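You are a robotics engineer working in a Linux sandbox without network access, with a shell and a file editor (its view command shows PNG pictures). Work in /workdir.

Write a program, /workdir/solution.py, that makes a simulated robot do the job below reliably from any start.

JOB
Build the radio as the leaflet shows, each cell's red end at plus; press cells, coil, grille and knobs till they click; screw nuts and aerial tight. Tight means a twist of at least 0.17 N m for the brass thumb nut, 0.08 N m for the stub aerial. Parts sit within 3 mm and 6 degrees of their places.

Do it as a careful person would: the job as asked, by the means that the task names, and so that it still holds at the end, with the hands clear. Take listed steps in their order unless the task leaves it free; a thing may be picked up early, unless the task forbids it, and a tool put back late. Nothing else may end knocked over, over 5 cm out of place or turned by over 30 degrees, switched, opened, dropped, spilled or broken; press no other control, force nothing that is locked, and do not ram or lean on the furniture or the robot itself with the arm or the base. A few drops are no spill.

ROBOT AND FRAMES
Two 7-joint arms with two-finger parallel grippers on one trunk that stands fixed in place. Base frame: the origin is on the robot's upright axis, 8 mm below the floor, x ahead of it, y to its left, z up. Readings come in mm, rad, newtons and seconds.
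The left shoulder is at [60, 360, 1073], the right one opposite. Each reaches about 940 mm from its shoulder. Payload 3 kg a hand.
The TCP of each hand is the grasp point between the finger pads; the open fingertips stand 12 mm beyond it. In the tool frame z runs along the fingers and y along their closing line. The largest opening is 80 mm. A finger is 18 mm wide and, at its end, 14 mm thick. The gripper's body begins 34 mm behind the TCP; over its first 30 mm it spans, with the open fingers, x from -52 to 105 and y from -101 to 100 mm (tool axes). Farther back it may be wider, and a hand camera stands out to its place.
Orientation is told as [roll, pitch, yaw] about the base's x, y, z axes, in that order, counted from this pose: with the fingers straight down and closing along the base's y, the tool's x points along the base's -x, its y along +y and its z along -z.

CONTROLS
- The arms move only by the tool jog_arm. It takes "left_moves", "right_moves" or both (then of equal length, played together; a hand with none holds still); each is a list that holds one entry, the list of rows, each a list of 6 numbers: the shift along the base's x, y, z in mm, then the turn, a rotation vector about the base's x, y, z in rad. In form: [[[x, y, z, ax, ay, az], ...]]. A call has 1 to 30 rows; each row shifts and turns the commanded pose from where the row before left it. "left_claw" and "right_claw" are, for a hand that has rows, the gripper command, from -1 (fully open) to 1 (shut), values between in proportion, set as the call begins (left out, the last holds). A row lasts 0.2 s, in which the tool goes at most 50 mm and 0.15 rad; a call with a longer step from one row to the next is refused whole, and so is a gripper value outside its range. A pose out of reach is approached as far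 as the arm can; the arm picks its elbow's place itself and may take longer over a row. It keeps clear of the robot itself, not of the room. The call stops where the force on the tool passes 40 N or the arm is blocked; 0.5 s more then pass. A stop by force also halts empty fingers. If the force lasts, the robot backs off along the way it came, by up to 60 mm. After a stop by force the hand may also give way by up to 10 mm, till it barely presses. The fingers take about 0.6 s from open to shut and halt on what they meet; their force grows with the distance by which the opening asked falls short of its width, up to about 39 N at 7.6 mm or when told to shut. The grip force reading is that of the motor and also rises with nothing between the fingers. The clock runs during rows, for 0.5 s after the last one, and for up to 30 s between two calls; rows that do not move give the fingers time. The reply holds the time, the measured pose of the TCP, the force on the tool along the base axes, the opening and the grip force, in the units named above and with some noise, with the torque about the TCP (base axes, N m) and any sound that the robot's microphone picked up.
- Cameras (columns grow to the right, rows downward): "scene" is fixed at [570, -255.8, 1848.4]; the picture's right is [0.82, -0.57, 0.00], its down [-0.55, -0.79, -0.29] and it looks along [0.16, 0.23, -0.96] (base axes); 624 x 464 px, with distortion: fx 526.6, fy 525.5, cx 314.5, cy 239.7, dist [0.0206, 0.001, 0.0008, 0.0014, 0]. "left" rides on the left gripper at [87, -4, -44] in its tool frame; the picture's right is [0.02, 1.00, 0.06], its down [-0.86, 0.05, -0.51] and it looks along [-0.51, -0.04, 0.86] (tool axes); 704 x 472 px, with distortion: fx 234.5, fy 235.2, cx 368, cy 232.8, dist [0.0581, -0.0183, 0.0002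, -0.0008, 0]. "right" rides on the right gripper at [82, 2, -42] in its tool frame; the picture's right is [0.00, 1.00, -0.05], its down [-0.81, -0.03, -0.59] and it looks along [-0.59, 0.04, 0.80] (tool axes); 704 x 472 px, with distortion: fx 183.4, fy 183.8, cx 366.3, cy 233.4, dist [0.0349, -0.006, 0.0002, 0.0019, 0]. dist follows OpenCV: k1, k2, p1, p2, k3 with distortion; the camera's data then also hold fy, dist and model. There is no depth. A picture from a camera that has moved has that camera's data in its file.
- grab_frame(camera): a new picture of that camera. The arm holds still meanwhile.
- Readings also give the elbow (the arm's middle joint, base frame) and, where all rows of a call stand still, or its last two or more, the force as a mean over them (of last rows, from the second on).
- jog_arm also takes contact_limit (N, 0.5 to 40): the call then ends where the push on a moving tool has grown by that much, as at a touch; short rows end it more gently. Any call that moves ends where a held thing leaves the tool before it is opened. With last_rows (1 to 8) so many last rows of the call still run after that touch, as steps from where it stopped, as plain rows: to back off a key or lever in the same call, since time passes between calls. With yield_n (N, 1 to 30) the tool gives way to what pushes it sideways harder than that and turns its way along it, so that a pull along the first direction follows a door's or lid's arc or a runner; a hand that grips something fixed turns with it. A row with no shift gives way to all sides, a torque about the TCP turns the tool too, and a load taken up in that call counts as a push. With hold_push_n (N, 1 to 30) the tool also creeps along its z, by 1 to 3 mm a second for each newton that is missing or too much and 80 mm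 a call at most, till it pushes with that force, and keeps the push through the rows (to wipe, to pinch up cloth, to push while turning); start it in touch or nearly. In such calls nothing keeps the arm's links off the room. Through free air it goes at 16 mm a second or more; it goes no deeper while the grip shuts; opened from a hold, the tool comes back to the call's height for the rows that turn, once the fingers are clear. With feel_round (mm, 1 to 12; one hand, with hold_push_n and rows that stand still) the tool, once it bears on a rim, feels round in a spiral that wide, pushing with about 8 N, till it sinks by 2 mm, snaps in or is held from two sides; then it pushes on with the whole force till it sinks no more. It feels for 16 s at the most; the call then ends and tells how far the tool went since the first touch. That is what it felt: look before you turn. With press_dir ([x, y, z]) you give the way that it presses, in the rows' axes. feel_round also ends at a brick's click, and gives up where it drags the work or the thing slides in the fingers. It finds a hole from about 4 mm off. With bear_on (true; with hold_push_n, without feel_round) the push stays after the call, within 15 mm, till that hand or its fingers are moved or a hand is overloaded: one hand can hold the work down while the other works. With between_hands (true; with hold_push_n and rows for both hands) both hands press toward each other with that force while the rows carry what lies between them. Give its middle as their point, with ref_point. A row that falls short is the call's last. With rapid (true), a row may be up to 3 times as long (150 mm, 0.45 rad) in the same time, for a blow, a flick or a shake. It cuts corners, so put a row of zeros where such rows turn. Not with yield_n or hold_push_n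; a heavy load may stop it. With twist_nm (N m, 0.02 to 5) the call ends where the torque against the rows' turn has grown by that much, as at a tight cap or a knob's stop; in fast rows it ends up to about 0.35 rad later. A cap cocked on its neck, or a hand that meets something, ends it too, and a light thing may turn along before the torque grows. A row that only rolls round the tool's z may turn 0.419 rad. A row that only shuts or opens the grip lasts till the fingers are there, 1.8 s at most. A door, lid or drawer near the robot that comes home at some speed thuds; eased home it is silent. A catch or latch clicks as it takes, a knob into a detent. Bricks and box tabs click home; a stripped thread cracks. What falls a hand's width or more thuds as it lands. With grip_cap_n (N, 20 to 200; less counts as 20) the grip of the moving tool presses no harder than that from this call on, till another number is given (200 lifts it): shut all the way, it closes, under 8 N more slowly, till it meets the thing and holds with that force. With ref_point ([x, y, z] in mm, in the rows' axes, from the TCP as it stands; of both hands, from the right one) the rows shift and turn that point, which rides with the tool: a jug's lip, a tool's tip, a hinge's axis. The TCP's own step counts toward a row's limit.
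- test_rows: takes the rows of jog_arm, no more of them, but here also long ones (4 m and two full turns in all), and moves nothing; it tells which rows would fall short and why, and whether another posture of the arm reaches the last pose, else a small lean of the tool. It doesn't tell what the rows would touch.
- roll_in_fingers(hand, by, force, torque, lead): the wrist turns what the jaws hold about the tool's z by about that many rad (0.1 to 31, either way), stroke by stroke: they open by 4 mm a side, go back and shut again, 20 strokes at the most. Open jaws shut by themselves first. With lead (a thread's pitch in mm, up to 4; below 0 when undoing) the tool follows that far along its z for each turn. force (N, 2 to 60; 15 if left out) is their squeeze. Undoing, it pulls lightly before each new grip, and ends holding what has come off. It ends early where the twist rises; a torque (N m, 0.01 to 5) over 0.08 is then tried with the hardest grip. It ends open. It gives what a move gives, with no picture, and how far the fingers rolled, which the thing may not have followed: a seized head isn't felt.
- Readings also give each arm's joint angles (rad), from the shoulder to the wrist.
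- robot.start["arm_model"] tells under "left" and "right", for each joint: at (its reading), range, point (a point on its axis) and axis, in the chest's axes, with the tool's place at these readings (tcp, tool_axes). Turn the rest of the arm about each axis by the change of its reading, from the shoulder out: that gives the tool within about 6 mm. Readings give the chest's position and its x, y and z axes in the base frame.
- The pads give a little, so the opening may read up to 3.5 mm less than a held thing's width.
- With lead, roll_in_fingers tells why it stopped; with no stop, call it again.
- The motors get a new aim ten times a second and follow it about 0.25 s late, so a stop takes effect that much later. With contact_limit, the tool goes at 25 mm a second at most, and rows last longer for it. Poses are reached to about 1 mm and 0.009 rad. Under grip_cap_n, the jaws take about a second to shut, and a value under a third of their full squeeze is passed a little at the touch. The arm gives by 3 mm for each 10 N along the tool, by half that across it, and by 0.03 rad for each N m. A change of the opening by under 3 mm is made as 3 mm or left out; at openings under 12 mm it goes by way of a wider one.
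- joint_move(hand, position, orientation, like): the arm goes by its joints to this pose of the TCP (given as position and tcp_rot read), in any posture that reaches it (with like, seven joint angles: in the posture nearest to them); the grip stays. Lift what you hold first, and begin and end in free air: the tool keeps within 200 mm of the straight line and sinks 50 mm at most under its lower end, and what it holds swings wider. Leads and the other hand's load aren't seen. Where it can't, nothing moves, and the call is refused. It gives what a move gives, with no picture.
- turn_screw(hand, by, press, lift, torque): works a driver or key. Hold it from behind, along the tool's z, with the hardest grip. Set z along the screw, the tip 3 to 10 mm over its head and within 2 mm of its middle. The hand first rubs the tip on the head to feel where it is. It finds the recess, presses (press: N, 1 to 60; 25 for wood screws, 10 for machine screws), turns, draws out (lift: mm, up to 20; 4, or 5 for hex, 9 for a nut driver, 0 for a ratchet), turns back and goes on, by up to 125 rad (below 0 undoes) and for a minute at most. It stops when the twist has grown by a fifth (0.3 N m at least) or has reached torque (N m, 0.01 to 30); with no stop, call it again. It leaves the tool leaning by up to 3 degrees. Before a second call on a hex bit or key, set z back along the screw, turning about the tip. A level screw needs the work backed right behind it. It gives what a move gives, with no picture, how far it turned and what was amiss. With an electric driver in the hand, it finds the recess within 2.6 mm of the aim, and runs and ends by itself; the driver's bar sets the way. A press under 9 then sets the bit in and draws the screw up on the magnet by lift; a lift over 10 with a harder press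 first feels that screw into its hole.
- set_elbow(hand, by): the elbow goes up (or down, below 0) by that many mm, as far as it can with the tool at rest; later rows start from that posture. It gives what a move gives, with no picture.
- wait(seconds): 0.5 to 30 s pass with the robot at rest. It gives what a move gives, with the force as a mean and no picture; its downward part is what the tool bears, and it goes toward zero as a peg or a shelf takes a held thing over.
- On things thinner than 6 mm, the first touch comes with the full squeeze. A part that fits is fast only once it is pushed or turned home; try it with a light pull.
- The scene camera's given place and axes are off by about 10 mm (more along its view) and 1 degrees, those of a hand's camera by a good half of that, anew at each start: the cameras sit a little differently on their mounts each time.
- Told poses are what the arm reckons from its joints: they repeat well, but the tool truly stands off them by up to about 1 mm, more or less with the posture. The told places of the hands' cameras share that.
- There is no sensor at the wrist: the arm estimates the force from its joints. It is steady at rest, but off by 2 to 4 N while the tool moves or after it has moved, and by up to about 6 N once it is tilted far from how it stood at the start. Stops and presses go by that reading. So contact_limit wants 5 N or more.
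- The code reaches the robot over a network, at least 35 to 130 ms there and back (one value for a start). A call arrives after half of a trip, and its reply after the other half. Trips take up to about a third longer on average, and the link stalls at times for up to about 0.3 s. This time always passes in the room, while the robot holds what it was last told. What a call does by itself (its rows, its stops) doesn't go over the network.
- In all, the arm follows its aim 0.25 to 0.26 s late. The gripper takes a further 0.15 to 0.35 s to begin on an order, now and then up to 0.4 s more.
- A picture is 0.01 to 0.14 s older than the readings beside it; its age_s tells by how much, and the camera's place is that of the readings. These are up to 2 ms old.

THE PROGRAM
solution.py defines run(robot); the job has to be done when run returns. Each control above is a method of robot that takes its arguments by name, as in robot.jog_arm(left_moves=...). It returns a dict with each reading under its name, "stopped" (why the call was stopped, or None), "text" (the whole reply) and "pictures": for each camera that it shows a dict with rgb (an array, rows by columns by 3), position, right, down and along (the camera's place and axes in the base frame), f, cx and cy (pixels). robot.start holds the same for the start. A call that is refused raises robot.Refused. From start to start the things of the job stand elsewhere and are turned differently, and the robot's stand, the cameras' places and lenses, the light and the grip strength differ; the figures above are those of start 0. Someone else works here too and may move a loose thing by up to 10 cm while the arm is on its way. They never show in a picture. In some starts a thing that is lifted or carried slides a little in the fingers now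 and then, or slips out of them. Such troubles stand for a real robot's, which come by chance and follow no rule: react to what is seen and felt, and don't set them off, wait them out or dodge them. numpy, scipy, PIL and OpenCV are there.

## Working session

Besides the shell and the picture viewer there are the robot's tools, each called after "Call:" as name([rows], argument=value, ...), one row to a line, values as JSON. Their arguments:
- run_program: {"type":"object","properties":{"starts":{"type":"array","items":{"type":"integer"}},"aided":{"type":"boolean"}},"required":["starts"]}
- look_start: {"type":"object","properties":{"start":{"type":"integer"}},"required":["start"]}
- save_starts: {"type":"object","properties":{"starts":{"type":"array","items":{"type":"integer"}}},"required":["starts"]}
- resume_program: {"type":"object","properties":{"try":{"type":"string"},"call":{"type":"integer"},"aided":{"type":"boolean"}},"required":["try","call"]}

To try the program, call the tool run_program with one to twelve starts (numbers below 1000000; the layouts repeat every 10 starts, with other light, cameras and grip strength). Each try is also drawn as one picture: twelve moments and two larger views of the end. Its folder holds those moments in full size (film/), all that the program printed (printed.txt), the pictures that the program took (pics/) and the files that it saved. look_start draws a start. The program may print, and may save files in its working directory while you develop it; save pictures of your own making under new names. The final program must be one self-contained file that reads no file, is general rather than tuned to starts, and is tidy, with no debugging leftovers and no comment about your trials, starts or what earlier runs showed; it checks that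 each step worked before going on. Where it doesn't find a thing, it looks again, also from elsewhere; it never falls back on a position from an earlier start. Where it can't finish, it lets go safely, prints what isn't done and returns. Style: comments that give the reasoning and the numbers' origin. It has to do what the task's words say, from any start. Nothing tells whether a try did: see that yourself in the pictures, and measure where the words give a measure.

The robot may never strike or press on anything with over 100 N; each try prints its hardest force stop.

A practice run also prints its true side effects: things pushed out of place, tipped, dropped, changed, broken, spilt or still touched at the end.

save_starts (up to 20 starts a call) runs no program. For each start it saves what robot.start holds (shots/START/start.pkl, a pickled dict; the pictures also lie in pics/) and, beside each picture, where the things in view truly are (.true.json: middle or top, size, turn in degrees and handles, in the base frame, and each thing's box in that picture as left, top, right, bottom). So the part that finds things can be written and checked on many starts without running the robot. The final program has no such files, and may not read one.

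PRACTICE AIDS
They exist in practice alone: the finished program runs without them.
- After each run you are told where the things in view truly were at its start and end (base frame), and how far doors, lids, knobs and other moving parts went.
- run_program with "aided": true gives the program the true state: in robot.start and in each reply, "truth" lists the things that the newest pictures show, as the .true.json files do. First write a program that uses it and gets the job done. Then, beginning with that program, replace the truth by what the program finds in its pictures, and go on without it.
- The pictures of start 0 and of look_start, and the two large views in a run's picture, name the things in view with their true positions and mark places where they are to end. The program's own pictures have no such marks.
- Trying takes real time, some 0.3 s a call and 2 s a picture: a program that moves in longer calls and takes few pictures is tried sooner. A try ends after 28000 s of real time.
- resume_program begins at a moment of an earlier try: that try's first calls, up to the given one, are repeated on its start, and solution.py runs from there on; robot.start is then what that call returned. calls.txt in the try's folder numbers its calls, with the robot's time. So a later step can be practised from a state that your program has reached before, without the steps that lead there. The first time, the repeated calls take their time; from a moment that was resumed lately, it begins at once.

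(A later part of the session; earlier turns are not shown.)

```bash
cd /workdir && cat src/p3_vision.py
```

```text
# ---------------------------------------------------------------- pictures


def edge_floor(brightness):
    """The change per pixel that an edge must pass: the grain plus the streaks of the bench."""
    return 2 + 0.03 * brightness


# Colours as logarithms against the bench's own, which cancels light and colour cast: the mean
# and the spread of (brightness, red less green, blue less green), measured on the parts.
PAINTS = {
    "bench": ((-0.05, 0.0, 0.0), (0.3, 0.07, 0.045)),
    "scuff": ((0.17, 0.17, -0.03), (0.15, 0.06, 0.06)),
    "black": ((-1.0, 0.15, 0.1), (0.5, 0.07, 0.07)),
    "steel": ((0.1, 0.17, 0.12), (0.22, 0.06, 0.06)),
    "pale": ((0.7, 0.22, 0.03), (0.18, 0.06, 0.1)),
    "brown": ((-0.7, 0.36, 0.04), (0.45, 0.07, 0.06)),
    "blue": ((-0.25, -0.15, 0.63), (0.3, 0.2, 0.17)),
    "green": ((-0.35, -0.42, -0.22), (0.3, 0.18, 0.08)),
    "brass": ((-0.1, 0.33, -0.4), (0.45, 0.09, 0.13)),
    "copper": ((-0.45, 0.65, -0.28), (0.4, 0.16, 0.15)),
    "red": ((-0.2, 1.1, 0.03), (0.4, 0.25, 0.18)),
    "purple": ((0.08, 0.4, 0.62), (0.4, 0.13, 0.18)),
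}
# Colours that pass for one paint in the light and for another in the shade.
SHADES = {"whitish": ("pale", "steel", "scuff"), "grey": ("steel", "black"), "orange": ("red", "copper")}
UNSEEN = 255


def shows(labels, paint):
    return np.isin(labels, [list(PAINTS).index(shade) for shade in SHADES.get(paint, (paint,))])


class Lens:
    """What has been learnt about one hand's camera."""

    def __init__(self):
        self.mount = np.eye(4)  # the true camera in the told camera's axes
        self.bias = np.zeros(3)  # how far this arm's readings lie from the mean of both arms'
        self.bench_colour = None


class View:
    """A picture of a hand's camera, with the places of camera and tool."""

    def __init__(self, picture, lens, tool, opening):
        self.lens, self.tool = lens, tool
        told = frame(picture["position"] - lens.bias)
        axes = np.array([picture["right"], picture["down"], picture["along"]], float)
        told[:3, :3] = Rotation.from_matrix(axes.T).as_matrix()
        self.on_tool = inv(tool) @ told
        self.focal = np.array([picture["f"], picture.get("fy", picture["f"])])
        self.centre = np.array([picture["cx"], picture["cy"]])
        self.dist = np.array(picture.get("dist", np.zeros(5)), float)
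        self.image = cv2.GaussianBlur(picture["rgb"].astype(np.float32), (0, 0), 0.6)
        self.shape = np.array(self.image.shape[1::-1])
        self.hand_solids = gripper(round(opening))
        self.others = []  # (key, solids, pose) of the things known to stand in the picture

    @property
    def camera(self):
        return self.tool @ self.on_tool @ self.lens.mount

    def pixels(self, points):
        """Where points, given in the camera's axes, show."""
        depth = np.maximum(points[..., 2], 1.0)
        x, y = np.clip(points[..., 0] / depth, -2.6, 2.6), np.clip(points[..., 1] / depth, -1.9, 1.9)
        k1, k2, p1, p2, k3 = self.dist
        r = x * x + y * y
        stretch = 1 + r * (k1 + r * (k2 + r * k3))
        bent = np.stack([x * stretch + 2 * p1 * x * y + p2 * (r + 2 * x * x),
                         y * stretch + 2 * p2 * x * y + p1 * (r + 2 * y * y)], -1)
        return bent * self.focal + self.centre

    def project(self, points):
        return self.pixels(apply(inv(self.camera), points))

    def in_picture(self, points):
        local = apply(inv(self.camera), points)
        pixels = self.pixels(local)
        # The lens formula folds back beyond about 60 degrees off the axis (tangent 1.7).
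        return pixels, (length(local[:, :2]) < 1.7 * local[:, 2]) & np.all((pixels > 6) & (pixels < self.shape - 7), 1)

    def sees(self, points, but=None):
        """Whether points are in the picture and hidden neither by the hand nor by other things."""
        seen = self.in_picture(points)[1]
        # Margins: the hand's outline is rough; an edge close to another thing's is unsafe.
        for solids, pose, margin in [(self.hand_solids, self.tool, 1.5)] + [
                (solids, pose, 0.5) for key, solids, pose in self.others if key is not but]:
            back = inv(pose)
            seen[seen] = ~hidden(solids, apply(back, self.camera[:3, 3]), apply(back, points[seen]), margin)
        return seen

    def labels(self):
        """The likeliest paint of each pixel."""
        red, green, blue = np.log((self.image + 8) / (self.lens.bench_colour + 8)).transpose(2, 0, 1)
        measures = ((red + green + blue) / 3, red - green, blue - green)
        costs = [sum(((measure - m) / s) ** 2 / 2 + float(np.log(s)) for measure, m, s in zip(measures, *paint))
                 for paint in PAINTS.values()]
        return np.argmin(costs, 0).astype(np.uint8)

    def paints_at(self, points):
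        """The label that shows at each point; UNSEEN behind the fingers or outside the picture."""
        pixels, seen = self.in_picture(points)
        back = inv(self.tool)
        seen[seen] = ~hidden(self.hand_solids, apply(back, self.camera[:3, 3]), apply(back, points[seen]), 1.5)
        columns, rows = np.round(pixels[seen]).astype(int).T
        labels = np.full(len(points), UNSEEN, np.uint8)
        labels[seen] = self.labels[rows, columns]
        return labels

    def edge_maps(self):
        """For 8 directions, how clearly an edge runs across it within a pixel of each place."""
        smooth = cv2.GaussianBlur(self.image, (0, 0), 0.6)
        dx, dy = (cv2.Sobel(smooth, cv2.CV_32F, *order) / 8 for order in ((1, 0), (0, 1)))
        xx, xy, yy = (np.einsum("ijk,ijk->ij", a, b) for a, b in ((dx, dx), (dx, dy), (dy, dy)))
        total = xx + yy + edge_floor(length(cv2.blur(smooth, (7, 7)))) ** 2
        maps = []
        for angle in np.arange(8) * np.pi / 8:
            c, s = float(np.cos(angle)), float(np.sin(angle))
            clear = ((c * c * xx + 2 * c * s * xy + s * s * yy) / total) ** 2
            maps.append(cv2.GaussianBlur((255 * clear).astype(np.uint8), (0, 0), 0.8))
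        return np.array(maps)

    def sample(self, pixels, image=None):
        image = self.image if image is None else image
        count = pixels.size // 2
        # OpenCV takes at most 32767 points in a row, so they are laid out in a block.
        block = np.resize(pixels.astype(np.float32), (count // 1024 + 1, 1024, 2))
        values = cv2.remap(image, block, None, cv2.INTER_LINEAR, borderMode=cv2.BORDER_REPLICATE)
        return values.reshape((-1,) + image.shape[2:])[:count].reshape(pixels.shape[:-1] + image.shape[2:])


# ---------------------------------------------------------------- fitting models to edges


class Outline:
    """The edges of a model that one view should show, and the edges found near them."""

    def __init__(self, view, solids, pose, key=None):
        self.view = view
        eye = apply(inv(pose), view.camera[:3, 3])
        step = max(1.2, 2.5 * length(eye) / view.focal[0])  # a point every 2.5 pixels
        parts = [solid.edge_points(eye, step) for solid in solids if solid.edges]
        self.points, self.ways = (np.vstack(column) for column in zip(*parts))
        self.owner = np.concatenate([[i] * len(part[0]) for i, part in enumerate(parts)])
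        keep = ~hidden(solids, eye, self.points)
        keep[keep] = view.sees(apply(pose, self.points[keep]), key)
        # An edge that is seen end on has no direction in the picture.
        keep &= np.abs(np.sum(unit(self.points - eye) * self.ways, 1)) < 0.95
        self.points, self.ways, self.owner = self.points[keep], self.ways[keep], self.owner[keep]

    def pixels(self, in_camera):
        return self.view.pixels(apply(in_camera, self.points))

    def lay(self, in_camera):
        self.start = self.pixels(in_camera)
        self.along = unit(self.view.pixels(apply(in_camera, self.points + 0.1 * self.ways)) - self.start)
        self.across = self.along[:, ::-1] * (1, -1)

    def profile(self, in_camera, reach):
        """Samples the change of colour across each edge, reach pixels to both sides."""
        self.lay(in_camera)
        offsets = np.arange(-np.ceil(reach) - 1, np.ceil(reach) + 1.1, 0.5)
        line = self.start[:, None] + offsets[:, None] * self.across[:, None]
        colour = sum(self.view.sample(line + shift * self.along[:, None]) for shift in (-1.2, 0, 1.2)) / 3
        change = colour[:, 2:] - colour[:, :-2]
        self.offsets, self.change = offsets[1:-1], length(change)
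        self.floor = edge_floor(length(colour.mean(1)))[:, None]

    def match(self, in_camera, reach):
        """Picks for each point the best edge near it."""
        self.profile(in_camera, reach)
        before, here, after = self.change[:, :-2], self.change[:, 1:-1], self.change[:, 2:]
        offsets = self.offsets[1:-1] + 0.25 * (after - before) / np.maximum(2 * here - before - after, 1e-6)
        strength = np.where((here >= before) & (here > after), here ** 2 / (here ** 2 + self.floor ** 2), 0)
        merit = strength * np.sqrt(here) * np.exp(-0.5 * np.clip(offsets / (0.6 * reach), -9, 9) ** 2)
        best = (np.arange(len(merit)), merit.argmax(1))
        self.weight = strength[best]
        self.miss = np.where(self.weight > 0, offsets[best], 0)

    def shifts(self, in_camera):
        return np.sum((self.pixels(in_camera) - self.start) * self.across, 1)


def seek_edges(outlines, placer, ranges, values):
    """Tries a grid of values, each within its range, for the best agreement of edges.

    Over so short a way the pixels move about in proportion to the values.
    """
    values, free = np.array(values, float), np.flatnonzero(ranges)
    nudged = [placer(values + np.eye(len(values))[i] * ranges[i] * 0.01) for i in free]
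    slopes = []
    for index, (outline, pose) in enumerate(zip(outlines, placer(values))):
        outline.lay(pose)
        slopes.append(np.array([(outline.pixels(poses[index]) - outline.start) * 100 for poses in nudged]))
    # Grid steps of about 2 pixels, as wide as an edge shows in the maps.
    travel = np.sqrt(np.mean(np.sum(np.concatenate(slopes, 1) ** 2, 2), 1))
    counts = np.ceil(travel / 2)
    while np.prod(2 * counts + 1) > 60000:
        counts[np.argmin(travel / (counts - 0.99))] -= 1
    grid = np.stack(np.meshgrid(*[np.linspace(-1, 1, int(2 * n + 1)) for n in counts]), -1).reshape(-1, len(free))
    score = np.zeros(len(grid))
    stride = 1 + sum(len(outline.points) for outline in outlines) // 350
    for outline, slope in zip(outlines, slopes):
        maps, (wide, high) = outline.view.edge_maps, outline.view.shape
        way = np.round(np.arctan2(outline.across[:, 1], outline.across[:, 0]) * 8 / np.pi).astype(int) % 8
        for i in range(0, len(way), stride):
            x, y = (outline.start[i] + 0.5 + grid @ slope[:, i]).astype(int).T
            score += maps[way[i]][np.clip(y, 0, high - 1), np.clip(x, 0, wide - 1)]
    values[free] += grid[score.argmax()] * np.array(ranges)[free]
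    return values


def solve_edges(outlines, placer, spreads, values, widths):
    """One step of robust least squares toward the edges that the outlines have matched.

    placer(values) gives the model's pose in each outline's camera; spreads tell how far each
    value may plausibly be from 0. Returns the values and the share of the edges found there.
    """
    def shifts(at):
        return np.concatenate([outline.shifts(pose) for outline, pose in zip(outlines, placer(at))])

    spreads, now = np.array(spreads, float), shifts(values)
    slopes = np.array([(shifts(values + nudge) - now) * 1e3 for nudge in np.diag(spreads * 1e-3)]).T
    miss = np.concatenate([outline.miss for outline in outlines]) - now
    weight = np.concatenate([outline.weight for outline in outlines])
    step = np.zeros(len(values))
    for width in widths:
        trust = weight / (1 + ((miss - slopes @ step) / width) ** 2)
        step = np.linalg.solve(slopes.T @ (slopes * trust[:, None]) + np.eye(len(values)),
                               slopes.T @ (trust * miss) - values / spreads)
    support = weight * (np.abs(miss - slopes @ step) < 1.0)
    return values + step * spreads, float(support.sum() / (len(support) + 3))


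def fit_edges(outlines, placer, spreads, values, reaches):
    """Moves values until the outlines lie on the pictures' edges, looking ever less far."""
    values, support = np.array(values, float), 0.0
    for reach in reaches:
        for outline, pose in zip(outlines, placer(values)):
            outline.match(pose, reach)
        values, support = solve_edges(outlines, placer, spreads, values, np.array([0.6, 0.4, 0.3, 0.3]) * reach)
    return values, support


def moved(pose, values):
    """The pose shifted along its own axes, then turned about its z and, with 6 values, tipped."""
    return pose @ frame(values[:3], (*(values[4:6] if len(values) > 4 else (0, 0)), values[3]))


def fit_model(views, solids, pose, ranges, spreads, key=None, axes=None):
    """The pose near this one at which the model agrees best with the views, and its support.

    ranges tell how far to search and spreads how far off it may plausibly be: along x, y, z
    and about z, x, y of axes (if none are given, the model's own).
    """
    axes = pose if axes is None else axes
    values, support, offset = np.zeros(len(spreads)), 0.0, inv(axes) @ pose
    for stage, reaches in enumerate(((3, 2), (2, 1.5, 1.5))):
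        outlines = [Outline(view, solids, moved(axes, values) @ offset, key) for view in views]
        outlines = [outline for outline in outlines if len(outline.points) > 8]
        if not outlines:
            return pose, 0.0
        cameras = [inv(outline.view.camera) for outline in outlines]

        def placer(at):
            return [camera @ moved(axes, at) @ offset for camera in cameras]

        if stage == 0 and np.any(ranges):
            values = seek_edges(outlines, placer, np.r_[ranges, np.zeros(len(values) - len(ranges))], values)
        values, support = fit_edges(outlines, placer, spreads, values, reaches)
    return moved(axes, values) @ offset, support


def calibrate(views, shell):
    """Finds how one hand's camera truly sits, from views of the back shell from all round.

    Returns the camera's correction, the shell's pose as that arm reckons it, and the support.
    """
    solids, outlines = MODELS["back"], []
    for view in views:
        # A camera sits up to 7 mm off, so at first each view gets a pose of the shell of its own.
        pose, support = fit_model([view], solids, shell, (11, 11, 9, 0.03), (9, 9, 9, 0.05, 0.003, 0.003))
        if support > 0.3:
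            outlines.append(Outline(view, solids, pose))
            outlines[-1].match(inv(view.camera) @ pose, 1.5)
    if len(outlines) < 3:
        return np.eye(4), shell, 0.0

    def placer(at):
        return [inv(outline.view.camera @ frame(at[4:7], at[7:])) @ moved(shell, at[:4]) for outline in outlines]

    spreads, values = (20, 20, 20, 0.1, 4, 4, 4, 0.01, 0.01, 0.01), np.zeros(10)
    for widths in ((20, 10, 5), (4, 2, 1)):
        values, _ = solve_edges(outlines, placer, spreads, values, widths)
    outlines = [Outline(view, solids, moved(shell, values[:4])) for view in views]
    outlines = [outline for outline in outlines if len(outline.points) > 8]
    values, support = fit_edges(outlines, placer, spreads, values, (3, 2, 1.5, 1.5))
    return frame(values[4:7], values[7:]), moved(shell, values[:4]), support


# ---------------------------------------------------------------- finding parts


@functools.cache
def painted_points(kind):
    """For each paint of a part, points spread over it and their outward directions."""
    found, step = {}, np.clip(OUTLINES[kind].radius / 10, 3.5, 10)
    for solid in MODELS[kind]:
        points, outward, on_top = solid.face_points(step)
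        for paint, which in zip(solid.paint, (~on_top, on_top)):
            if paint:
                found.setdefault(paint, []).append(np.c_[points, outward][which])
    return {paint: np.hsplit(np.vstack(rows), 2) for paint, rows in found.items()}


def paints_facing(kind, eye):
    """For each paint, the points on it that show from eye, and not at a grazing angle."""
    for paint, (points, outward) in painted_points(kind).items():
        points = points[np.sum(unit(eye - points) * outward, 1) > 0.35]
        yield paint, points[~hidden(MODELS[kind], eye, points)]


@functools.cache
def marks_of(kind):
    """(paint, points, weight): where a part shows each paint from above, and a ring where it doesn't."""
    # From straight above, the aerial shows next to nothing.
    eye = np.array([2000.0 if kind == "aerial" else 0, 0, 2000])
    marks = [(paint, points) for paint, points in paints_facing(kind, eye) if len(points)]
    paint, points = max(marks, key=lambda mark: len(mark[1]))
    rim, outward = OUTLINES[kind].rim(0, OUTLINES[kind].radius / 6)
    ring = rim + (3 + OUTLINES[kind].radius / 10) * outward + UP * points[:, 2].mean()
    weights = np.sqrt([len(mark[1]) for mark in marks])
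    return [(*mark, weight) for mark, weight in zip(marks, weights / weights.sum())] + [(paint, ring, -1.2)]


class Ground:
    """A patch of the bench as a grid, and the paints that some views show over it."""

    def __init__(self, views, low, high, level, step):
        self.views, self.level, self.step = views, level, step
        self.points = np.stack(np.meshgrid(np.arange(low[0], high[0], step), np.arange(low[1], high[1], step),
                                           [level], indexing="ij"), -1)[:, :, 0]
        self.labels = functools.cache(self.labels)
        self.share = functools.cache(self.share)

    def labels(self, height):
        points = self.points.reshape(-1, 3) + UP * height
        return np.array([view.paints_at(points).reshape(self.points.shape[:2]) for view in self.views])

    def share(self, paint, height):
        """For each place, which share of the views that see it show this paint."""
        labels = self.labels(height)
        return (shows(labels, paint).sum(0) / ((labels != UNSEEN).sum(0) + 0.2)).astype(np.float32)

    def likely_poses(self, kind, count, where=True):
        """The poses at which the part's colours fit best, one for each place."""
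        outline, (rows, columns) = OUTLINES[kind], self.points.shape[:2]
        turns = 1 if outline.is_round else int(np.pi * outline.radius / (1.5 * self.step)) * 2
        yaws, pad = np.arange(turns) * 2 * np.pi / turns, int(outline.radius / self.step) + 8
        scores = np.zeros((turns, rows, columns), np.float32)
        for paint, points, weight in marks_of(kind):
            heights = np.round((points[:, 2] + REST.get(kind, 0)) / 4.5) * 4.5
            for height in np.unique(heights):
                share = np.pad(self.share(paint, height), pad) * np.float32(weight / len(points))
                for score, yaw in zip(scores, yaws):
                    cells = np.round(apply(flat(0, 0, 0, yaw), points[heights == height]) / self.step).astype(int)
                    for i, j, _ in cells + pad:
                        score += share[i:i + rows, j:j + columns]
        # The floor, the leaflet and the next table show such colours too, but have no bench round them.
        around = cv2.GaussianBlur(self.share("bench", 0), (0, 0), outline.radius / self.step)
        best, poses = scores.max(0) * np.clip(4 * around, 0.4, 1) * where, []
        while len(poses) < count and best.max() > 0.2:
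            i, j = np.unravel_index(best.argmax(), best.shape)
            poses.append(raised(flat(*self.points[i, j], yaws[scores[:, i, j].argmax()]), REST.get(kind, 0)))
            best[length(self.points - self.points[i, j]) < 1.3 * outline.size.min() + 4] = 0
        return poses


def colour_fit(views, kind, pose, key=None):
    """How well the views show the part's paints where they should, from 0 to 1."""
    hits = {paint: [] for paint in painted_points(kind)}
    for view in views:
        for paint, points in paints_facing(kind, apply(inv(pose), view.camera[:3, 3])):
            points = apply(pose, points)
            hits[paint].extend(shows(view.paints_at(points[view.sees(points, key)]), paint))
    # Each paint counts alike, unless hardly any of it is in sight.
    weights = [len(row) / (len(row) + 10) for row in hits.values()]
    return float(np.dot(weights, [sum(row) / (len(row) + 1) for row in hits.values()]) / (sum(weights) + 1e-3))


def examine(views, kind, pose, reach, key=None, flips=False):
    """Fits a part that lies within reach mm of this pose. Returns its pose and the fit's quality."""
    outline, results = OUTLINES[kind], []
    turn = 0 if outline.is_round else min(0.25, reach / outline.radius)
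    for flip in (0, np.pi) if flips and kind in FLIPPED else (0,):
        fitted, support = fit_model(views, MODELS[kind], pose @ flat(0, 0, 0, flip), (reach, reach, 0, turn),
                                    (reach + 2, reach + 2, 0.7, 2 * turn + 0.01 * (not outline.is_round) + 1e-6), key)
        results.append((fitted, support * colour_fit(views, kind, fitted, key)))
    return max(results, key=lambda result: result[1])


# ---------------------------------------------------------------- finding a part that has fallen


def orientations(kind):
    """All the ways in which a part may lie, in steps of about 12 mm at its rim."""
    outline = OUTLINES[kind]
    step, steepest = min(0.4, 12 / outline.radius), 0.5 if kind == "front" else np.pi / 2 if kind in REST else np.pi
    for tilt in np.linspace(0, steepest, round(steepest / step) + 1):
        cone, circle = (spaced(0, 2 * np.pi, step / max(sine, 1e-3)) for sine in (np.sin(tilt), 1))
        yaws, spins = (cone, (0,)) if outline.is_round else (circle, LENGTHWISE if kind in REST else cone)
        for yaw, spin in itertools.product(yaws, spins):
            yield flat(0, 0, 0, yaw) @ frame(turn=(0, tilt, 0)) @ flat(0, 0, 0, spin)


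def paint_votes(view, paint, points):
    """3 where a point shows in this paint (2 if a known thing accounts for it), 0 where in another, else 1."""
    known = np.zeros(view.labels.shape, np.uint8)
    for _, solids, pose in view.others:
        for solid in solids:
            corners = apply(pose @ solid.pose, np.vstack([solid.rim(level, 6)[0] for level in (0, 1)]))
            pixels, seen = view.in_picture(corners)
            if paint in solid.paint and seen.any():
                cv2.fillConvexPoly(known, cv2.convexHull(np.round(pixels).astype(np.int32)), 1)
    labels = view.paints_at(points)
    explained = view.sample(view.project(points), cv2.dilate(known, np.ones((3, 3), np.uint8)))
    return np.where(shows(labels, paint), 3 - explained, labels == UNSEEN).astype(np.int16)


def tumbled_poses(views, kind, place, reach, count):
    """The poses, at any tilt and up to 85 mm over a place on the bench, at which a part's colours fit best."""
    outline = OUTLINES[kind]
    step = np.clip(outline.radius / 8, 3, 8)
    pad, wide, high = (int(size / step) + 1 for size in (outline.radius, reach, 85))
    ranges = [np.arange(-pad, high + pad)] + [np.arange(-wide - pad, wide + pad)] * 2
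    cells = np.stack(np.meshgrid(*ranges, indexing="ij"), -1).reshape(-1, 3)[:, [1, 2, 0]]
    # In the flattened block, a shift in space is a shift of the index, which makes the sums fast.
    strides = np.array([len(ranges[2]), 1, len(ranges[2]) ** 2])
    inner = np.flatnonzero((np.abs(cells[:, :2]).max(1) < wide) & (cells[:, 2] > 0) & (cells[:, 2] < high))
    first, span = inner[0], inner[-1] + 1 - inner[0]
    votes = [(unit(view.camera[:3, 3] - place), points - outline.middle, outward,
              paint_votes(view, paint, place + step * cells))
             for view in views for paint, (points, outward) in painted_points(kind).items()]
    found, skin = [], skin_of(kind) - outline.middle
    for turn in orientations(kind):
        total, used = np.zeros(span, np.int16), 0
        for eye, points, outward, vote in votes:
            # Points are picked evenly over what shows; small patches of a paint tell much, so they get more.
            shown = np.cumsum(np.maximum(outward @ (turn[:3, :3].T @ eye), 0))
            picks = np.searchsorted(shown, np.arange(0.5, shown[-1], np.sqrt(len(points)) / 6))
            for offset in np.round(apply(turn, points[picks]) / step).astype(int) @ strides + first:
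                total += vote[offset:offset + span]
            used += len(picks)
        above = inner[cells[inner, 2] >= np.floor(-(skin @ turn[2, :3]).min() / step)]  # none of it is in the bench
        best = above[total[above - first].argmax()]
        found.append((total[best - first] - 1.5 * used, frame(place + step * cells[best]) @ turn))
    poses, alike = [], min(0.6, 18 / outline.radius)
    for _, pose in sorted(found, key=lambda entry: -entry[0]):
        if len(poses) < count and not any(length(pose[:3, 3] - other[:3, 3]) < 10 and
                                          length(turn_between(pose, other)) < alike for other in poses):
            poses.append(pose)
    return [pose @ frame(-outline.middle) for pose in poses]


def examine_tumbled(views, kind, pose, reach, key=None):
    """Like examine, for a part that may be off in height and tilt as well."""
    outline = OUTLINES[kind]
    turns = np.array([not outline.is_round, kind not in REST, True]) * 1.5 / outline.radius
    pose, support = fit_model(views, MODELS[kind], pose, reach * np.r_[1, 1, 1, turns],
                              (reach + 1) * np.r_[1, 1, 1, turns + 1e-6], key, pose @ frame(outline.middle))
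    if kind in REST:  # a rod is the same all round, so its y is laid level
        pose = pose @ frame(turn=(-np.arctan2(pose[2, 1], pose[2, 2]), 0, 0))
    return pose, support * colour_fit(views, kind, pose, key)


def best_tumbled(views, kind, poses):
    """The best fit from any of these poses, or from their look-alikes, and its quality."""
    def best(starts):
        fits = [examine_tumbled(views, kind, pose, 5) for pose in starts]
        # From a small height, a part seldom lands on its head.
        return max(fits, key=lambda fit: fit[1] * (1 - 0.06 * tilt_of(fit[0])))[0]

    middle = frame(OUTLINES[kind].middle)
    pose = best(poses) @ middle
    turns = np.vstack([np.zeros(3), np.pi * np.eye(3), np.pi / 2 * UP])
    return examine_tumbled(views, kind, best([pose @ frame(turn=turn) @ inv(middle) for turn in turns]), 2)
```

```bash
cd /workdir && cat src/p4_motion.py src/p5_bench.py
```

```text
# ---------------------------------------------------------------- arms

SIDE = {"left": 1, "right": -1}
SHOULDER = {hand: np.array([60.0, 360.0 * side, 1073.0]) for hand, side in SIDE.items()}
FINGERS_DOWN = np.diag([-1.0, 1.0, -1.0, 1.0])
# From the arm model: the wrist lies 207 mm behind the TCP and 88 mm aside, and at most 719 mm
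# from the shoulder. Exact work stays further inside, since a straight arm feels forces badly.
WRIST_BACK, WRIST_ASIDE, WRIST_RADIUS = 207.0, 88.0, 55.0
FULL_STRETCH, EASY_STRETCH = 715.0, 704.0
# The last joint runs from -3.65 to 2.08 rad; 0.2 rad is kept in hand at both ends.
TWIST_MIDDLE, TWIST_RANGE = -0.785, 2.66


def tool_pose(xyz, heading, lean=0.0):
    """The hand with its camera looking toward heading and the fingers leaning that way."""
    return flat(*xyz, heading) @ frame(turn=(0, -lean, 0)) @ FINGERS_DOWN


def heading_of(tool):
    return float(np.arctan2(-tool[0, 1], tool[1, 1]))


def lean_of(tool):
    return float(np.arctan2(-tool[2, 0], -tool[2, 2]))


def withdrawn(tool, height):
    """The hand this much higher, on the way that leads straight out from between its fingers."""
    way = UP - tool[:3, 1] * tool[2, 1]
    return frame(way * height / way[2]) @ tool


def bearing(hand, point):
    return float(np.arctan2(point[1] - SHOULDER[hand][1], point[0] - SHOULDER[hand][0]))


def twist_of(hand, tool):
    """About what the last joint reads at this pose, counted from the middle of its range."""
    return wrap(SIDE[hand] * (heading_of(tool) - bearing(hand, tool[:3, 3])) - TWIST_MIDDLE)


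def wrist_of(hand, tool):
    axis = tool[:3, 2]
    joint = tool[:3, 3] - WRIST_BACK * axis
    outward = joint - SHOULDER[hand]
    return joint - WRIST_ASIDE * unit(outward - axis * (outward @ axis))


def stretch_of(hand, tool):
    return length(wrist_of(hand, tool) - SHOULDER[hand])


def in_reach(hand, tool, stretch=EASY_STRETCH):
    return 330 < stretch_of(hand, tool) < stretch and abs(twist_of(hand, tool)) < TWIST_RANGE


def upper_arm_lean(hand, tool):
    """About what the second joint reads, from the arm model's lengths of upper arm and forearm."""
    wrist, upper, fore = wrist_of(hand, tool) - SHOULDER[hand], 326.6, 392.8
    opening = (upper ** 2 + wrist @ wrist - fore ** 2) / (2 * upper * length(wrist))
    return np.arccos(unit(wrist)[2]) - np.arccos(min(opening, 1)) - 0.255


def within_reach(hand, tool, stretch=EASY_STRETCH):
    """The pose, moved toward the shoulder or away from it as far as is needed.

    With the upper arm upright, two joints share an axis and can wind each other to their ends.
    """
    tool = tool.copy()
    for _ in range(100):
        way = int(upper_arm_lean(hand, tool) < 0.2) - int(stretch_of(hand, tool) >= stretch)
        if not way:
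            break
        tool[:2, 3] += 3 * way * unit(tool[:2, 3] - SHOULDER[hand][:2])
    return tool


def path_between(hand, start, end, step, swing=0.14):
    """Poses along a straight line, with the hand turning the way its last joint allows."""
    before, after = heading_of(start), heading_of(end)
    turn = (SIDE[hand] * (twist_of(hand, end) - twist_of(hand, start))
            + bearing(hand, end[:3, 3]) - bearing(hand, start[:3, 3]))
    if abs(wrap(after - before)) < 0.3:
        turn = wrap(after - before)
    lean = turn_between(flat(0, 0, 0, -before) @ start, flat(0, 0, 0, -after) @ end)
    shift = end[:3, 3] - start[:3, 3]
    count = int(np.ceil(max(length(shift) / step, (abs(turn) + length(lean)) / swing, 1e-6)))
    poses = []
    for share in np.arange(1, count + 1) / count:
        pose = flat(0, 0, 0, before + share * turn) @ frame(turn=share * lean) @ flat(0, 0, 0, -before) @ start
        pose[:3, 3] = start[:3, 3] + share * shift
        poses.append(pose)
    return poses


class Arms:
    """Both arms with their cameras. Rows count from the commanded pose, so that is kept."""

    def __init__(self, robot):
        self.robot = robot
        self.state = robot.start
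        self.lenses = {hand: Lens() for hand in SIDE}
        self.aim = {hand: self.pose(hand) for hand in SIDE}
        self.snaps = 0  # how often a part has been heard to snap home

    def pose(self, hand):
        pose = frame(self.state[hand + "_position"] - self.lenses[hand].bias)
        pose[:3, :3] = Rotation.from_euler("xyz", self.state[hand + "_tcp_rot"]).as_matrix()
        return pose @ FINGERS_DOWN

    def opening(self, hand):
        return self.state[hand + "_opening"]

    def force(self, hand):
        return np.array(self.state[hand + "_wrist_force"])

    def call(self, control, **arguments):
        reply = getattr(self.robot, control)(**arguments)
        if "left_position" in reply:
            self.state = reply
        self.snaps += len(re.findall("heard:.*(snap|click)", reply["text"]))
        return reply

    def jog(self, hand, poses, **options):
        """Runs the hand through these poses, a row each. Returns why it stopped, or None."""
        for first in range(0, len(poses), 30):
            rows, last = [], self.aim[hand]
            for pose in poses[first:first + 30]:
                rows.append([float(value) for value in np.r_[pose[:3, 3] - last[:3, 3], turn_between(last, pose)]])
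                last = pose
            reply = self.call("jog_arm", **{hand + "_moves": [rows]}, **options)
            stop = reply["stopped"] or ("out of reach" if "out of reach" in reply["text"] else None)
            self.aim[hand] = self.pose(hand) if stop or "hold_push_n" in options else last
            if stop:
                return stop
        return None

    def move(self, hand, *goals, step=45.0, swing=0.14, **options):
        poses, last = [], self.aim[hand]
        for goal in goals:
            poses += path_between(hand, last, goal, step, swing)
            last = goal
        return self.jog(hand, poses, **options)

    def settle(self, hand, goal, within=0.35):
        """Brings the measured pose close to goal; the joints move in steps of up to 1 mm."""
        for _ in range(5):
            now = self.pose(hand)
            miss, turn = goal[:3, 3] - now[:3, 3], turn_between(now, goal)
            if length(miss[:2]) < within and abs(miss[2]) < 1.0 and length(turn) < 0.012:
                break
            aim = frame(turn=0.5 * turn) @ self.aim[hand]
            aim[:3, 3] = self.aim[hand][:3, 3] + 0.8 * miss
            if self.jog(hand, path_between(hand, self.aim[hand], aim, 20) + [aim]):
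                break

    def set_opening(self, hand, opening):
        """Opens or shuts the fingers; a row that does nothing else lasts till they are there."""
        self.jog(hand, [self.aim[hand]], **{hand + "_claw": float(np.clip(1 - opening / 40, -1, 1))})
        return self.opening(hand)

    def roll(self, hand, **options):
        """Turns what lies between the fingers stroke by stroke. Returns why that stopped, if it did."""
        stop = self.call("roll_in_fingers", hand=hand, **options)["stopped"]
        self.aim[hand] = self.pose(hand)
        return stop or ""

    def rebase(self, hand, bias, views):
        """Takes bias off all that this arm reads from now on, and off the views that it has taken."""
        self.lenses[hand].bias = self.lenses[hand].bias + bias
        self.aim[hand] = frame(-bias) @ self.aim[hand]
        for view in views:
            view.tool = frame(-bias) @ view.tool

    def look(self, hand):
        # A picture is up to 0.14 s older than the readings, so the arm has to be at rest first.
        self.jog(hand, [self.aim[hand]])
        picture = self.call("grab_frame", camera=hand)["pictures"][hand]
        # Small errors add up in the count of the commanded pose; at rest the readings put it right.
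        now = self.pose(hand)
        if length(now[:3, 3] - self.aim[hand][:3, 3]) > 2 or length(turn_between(now, self.aim[hand])) > 0.02:
            self.aim[hand] = now
        return View(picture, self.lenses[hand], self.pose(hand), self.opening(hand))


# ---------------------------------------------------------------- what lies on the bench

KIT = ["back", "front", "coil", "cell", "cell", "choke", "speaker", "blue board", "green board",
       "nut", "nut", "grille", "red knob", "white knob", "aerial"]
WORK_AREA = np.array([(440, -520), (1040, 460)])  # all that the arms can get at
USUAL_LEVEL = 731.0  # only a first guess at the bench's height, good to about 10 mm
# True parts fit with a quality of 0.4 to 0.9, in the hand's shadow with as little as 0.3; an empty
# place gives less than 0.1.
SURE, STILL_THERE = 0.33, 0.2


class Trouble(Exception):
    """A step didn't work out."""


def clearance(solids, pose, points, cap=20.0):
    """How far these solids stay from the points, up to cap."""
    reach = max(length(solid.middle) + solid.radius for solid in solids) + cap
    local, least = apply(inv(pose), points[np.abs(points - pose[:3, 3]).max(1) < reach]), cap
    for solid in solids:
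        near = local[np.sum((local - solid.middle) ** 2, 1) < (solid.radius + least) ** 2]
        if len(near):
            least = min(least, solid.distance(near).min())
    return least


def gap(kind, pose, points):
    """How far the points lie from a part's outline, seen from above."""
    outline = OUTLINES[kind]
    local = np.abs(apply(inv(flat(*pose[:3, 3], yaw_of(pose))), points)[:, :2])
    if outline.is_round:
        return length(local) - outline.size[0]
    return length(np.maximum(local - outline.size, 0)) + np.minimum((local - outline.size).max(1), 0)


def footprint(kind, pose):
    """Points along a part's outline."""
    return apply(pose, OUTLINES[kind].rim(0, 8)[0])


def nearest_views(views, kind, pose, key=None):
    """The three nearest of the views in which nothing hides the middle of the part's top."""
    top = np.array([[*apply(pose, OUTLINES[kind].middle)[:2], heights_of(kind, pose).max()]])
    return sorted((view for view in views if view.sees(top, key)[0]),
                  key=lambda view: length(view.camera[:3, 3] - top[0]))[:3]


class Thing:
    """A part of the kit. It lies on the bench, or rides on a hand or on the back shell."""

    def __init__(self, kind, pose):
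        self.kind, self.solids, self.outline = kind, MODELS[kind], OUTLINES[kind]
        self.local, self.carrier = pose, None
        self.fitted = None  # the step that it has been used for

    @property
    def pose(self):
        return self.carrier() @ self.local if self.carrier else self.local

    @property
    def place(self):
        return self.pose[:3, 3]

    def put(self, pose, carrier=None):
        self.local, self.carrier = inv(carrier()) @ pose if carrier else pose, carrier


class Bench:
    """Keeps track of the things by the hands' cameras."""

    def __init__(self, arms):
        self.arms, self.things, self.level = arms, [], USUAL_LEVEL
        self.ground, self.bare, self.clutter = None, None, np.zeros((0, 3))
        self.last_seen = {}  # for each kind, where such a part went missing

    def loose(self, kind):
        return [thing for thing in self.things if thing.kind == kind and not thing.fitted]

    def is_tumbled(self, thing):
        """Whether the thing lies otherwise than upright on the bench."""
        return tilt_of(thing.pose) > 0.08 or thing.place[2] - REST.get(thing.kind, 0) > self.level + 3

    def strike_off(self, thing, shift=0):
        self.things.remove(thing)
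        self.last_seen[thing.kind] = np.r_[(thing.place + shift)[:2], self.level]

    def cloud(self, *but):
        """Points on all the things."""
        return np.vstack([np.zeros((0, 3))] + [apply(thing.pose, skin_of(thing.kind))
                                               for thing in self.things if thing not in but])

    def look(self, hand):
        return self.furnish([self.arms.look(hand)])[0]

    def furnish(self, views):
        """Tells the views what stands in the way."""
        for view in views:
            view.others = [(thing, thing.solids, thing.pose) for thing in self.things]
        return views

    def learn_colour(self, views):
        """The bench fills most of the work area, so the median there is its colour."""
        points = np.array([(x, y, self.level) for x in range(570, 930, 6) for y in range(-380, 380, 6)])
        views[0].lens.bench_colour = np.median(np.vstack(
            [view.sample(view.project(points[view.sees(points)])) for view in views]), 0)

    def search(self, views, kinds, area=WORK_AREA):
        """Looks for a part for each entry of kinds where no known thing lies. Returns what it found."""
        found, grounds = [], {step: Ground(views, *area, self.level, step) for step in (3, 8)}
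        for kind in sorted(set(kinds)):
            ground = grounds[8 if OUTLINES[kind].radius > 100 else 3]
            free = np.ones(ground.points.shape[:2], bool)
            for thing in self.things:
                if not thing.carrier:
                    free &= gap(thing.kind, thing.pose, ground.points.reshape(-1, 3)).reshape(free.shape) > 3
            for pose in ground.likely_poses(kind, kinds.count(kind) + 3, free):
                found.append((kind, *examine(nearest_views(views, kind, pose), kind, pose, ground.step + 2, flips=True)))
        wanted, taken = list(kinds), []
        for kind, pose, quality in sorted(found, key=lambda entry: -entry[2]):
            apart = all(gap(thing.kind, thing.pose, pose[None, :3, 3])[0] > 3 for thing in taken)
            if quality > SURE and kind in wanted and apart:
                wanted.remove(kind)
                taken.append(Thing(kind, pose))
        return taken

    def refit(self, views, thing, reach):
        """Measures a thing again where it should be. Returns whether it is there."""
        if self.is_tumbled(thing):
            pose, quality = examine_tumbled(views, thing.kind, thing.pose, 0, thing)
        else:
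            pose, quality = examine(views, thing.kind, thing.pose, reach, thing)
        if quality > STILL_THERE:
            thing.put(pose, thing.carrier)
        return quality > STILL_THERE

    def review(self, views):
        """Strikes off the loose things that the views don't show in their places, and finds what is missing.

        Returns the things newly found.
        """
        for thing in [thing for thing in self.things if not thing.carrier and thing.kind != "back"]:
            near = nearest_views(self.furnish(views), thing.kind, thing.pose, thing)
            if near and not self.refit(near, thing, 4):
                self.strike_off(thing)
        known = len(self.things)
        # The front shell comes first, since it hides much and small parts could be taken for its holes.
        for kinds in (KIT[1:2], KIT[2:]):
            wanted = [kind for kind in self.missing() if kind in kinds]
            if wanted:
                self.things += self.search(self.furnish(views), wanted)
        return self.things[known:]

    def stray_patches(self, views, kind, count):
        """The places where most of a part's colours show that no known thing accounts for."""
        points, places = self.ground.points.reshape(-1, 3), []
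        score = np.max([np.mean([paint_votes(view, paint, points + UP * height) == 3 for view in self.furnish(views)], 0)
                        for paint in painted_points(kind) for height in (10, 30, 55)], 0) ** 2
        blur = functools.partial(cv2.GaussianBlur, score.reshape(self.bare.shape), (0, 0))
        width = OUTLINES[kind].radius / self.ground.step / 2
        on_bench = cv2.morphologyEx(np.pad(self.bare, 10).astype(np.uint8), cv2.MORPH_CLOSE, np.ones((19, 19)))
        score = ((blur(width) - blur(3 * width)) * on_bench[10:-10, 10:-10]).ravel()
        for _ in range(count):
            places.append(points[score.argmax()])
            score[length(points - places[-1]) < 90] = 0
        return places

    def missing(self):
        return list((collections.Counter(KIT) - collections.Counter(thing.kind for thing in self.things)).elements())

    def map_ground(self, views):
        """Notes where the bench is bare, and where other things (the leaflet, tools) stand."""
        ground = self.ground = Ground(views, *WORK_AREA, self.level, 5)
        points, shape = ground.points.reshape(-1, 3), ground.points.shape[:2]
        bare = sum(ground.share(paint, 0) for paint in ("bench", "scuff")) > 0.3
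        for thing in self.things:
            # A part also hides a strip of the bench beside it.
            bare |= gap(thing.kind, thing.pose, points).reshape(shape) < (28 if thing.kind == "front" else 12)
        bare = cv2.medianBlur(bare.astype(np.uint8), 3)
        # Specks on the floor or the next table aren't bench: that is the one large patch.
        _, patches, stats, _ = cv2.connectedComponentsWithStats(bare, connectivity=4)
        self.bare = patches == 1 + stats[1:, cv2.CC_STAT_AREA].argmax()
        # What lies behind the bench's front edge and isn't bare is taken to rise as steeply as
        # the leaflet, which leans back by 20 degrees.
        covered = np.maximum.accumulate(self.bare, 0) & ~self.bare
        depth = cv2.distanceTransform(covered.astype(np.uint8), cv2.DIST_L2, 3) * ground.step
        self.clutter = ground.points[covered] + np.outer(np.minimum(20 + 2.7 * depth[covered], 250), UP)

    def bare_round(self, points):
        """How far the bare bench reaches round each point."""
        depth = cv2.distanceTransform(np.pad(self.bare, 1).astype(np.uint8), cv2.DIST_L2, 3) * self.ground.step
        cells = np.round((points[:, :2] - WORK_AREA[0]) / self.ground.step).astype(int) + 1
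        return depth[tuple(np.clip(cells, 0, np.array(depth.shape) - 1).T)]
```

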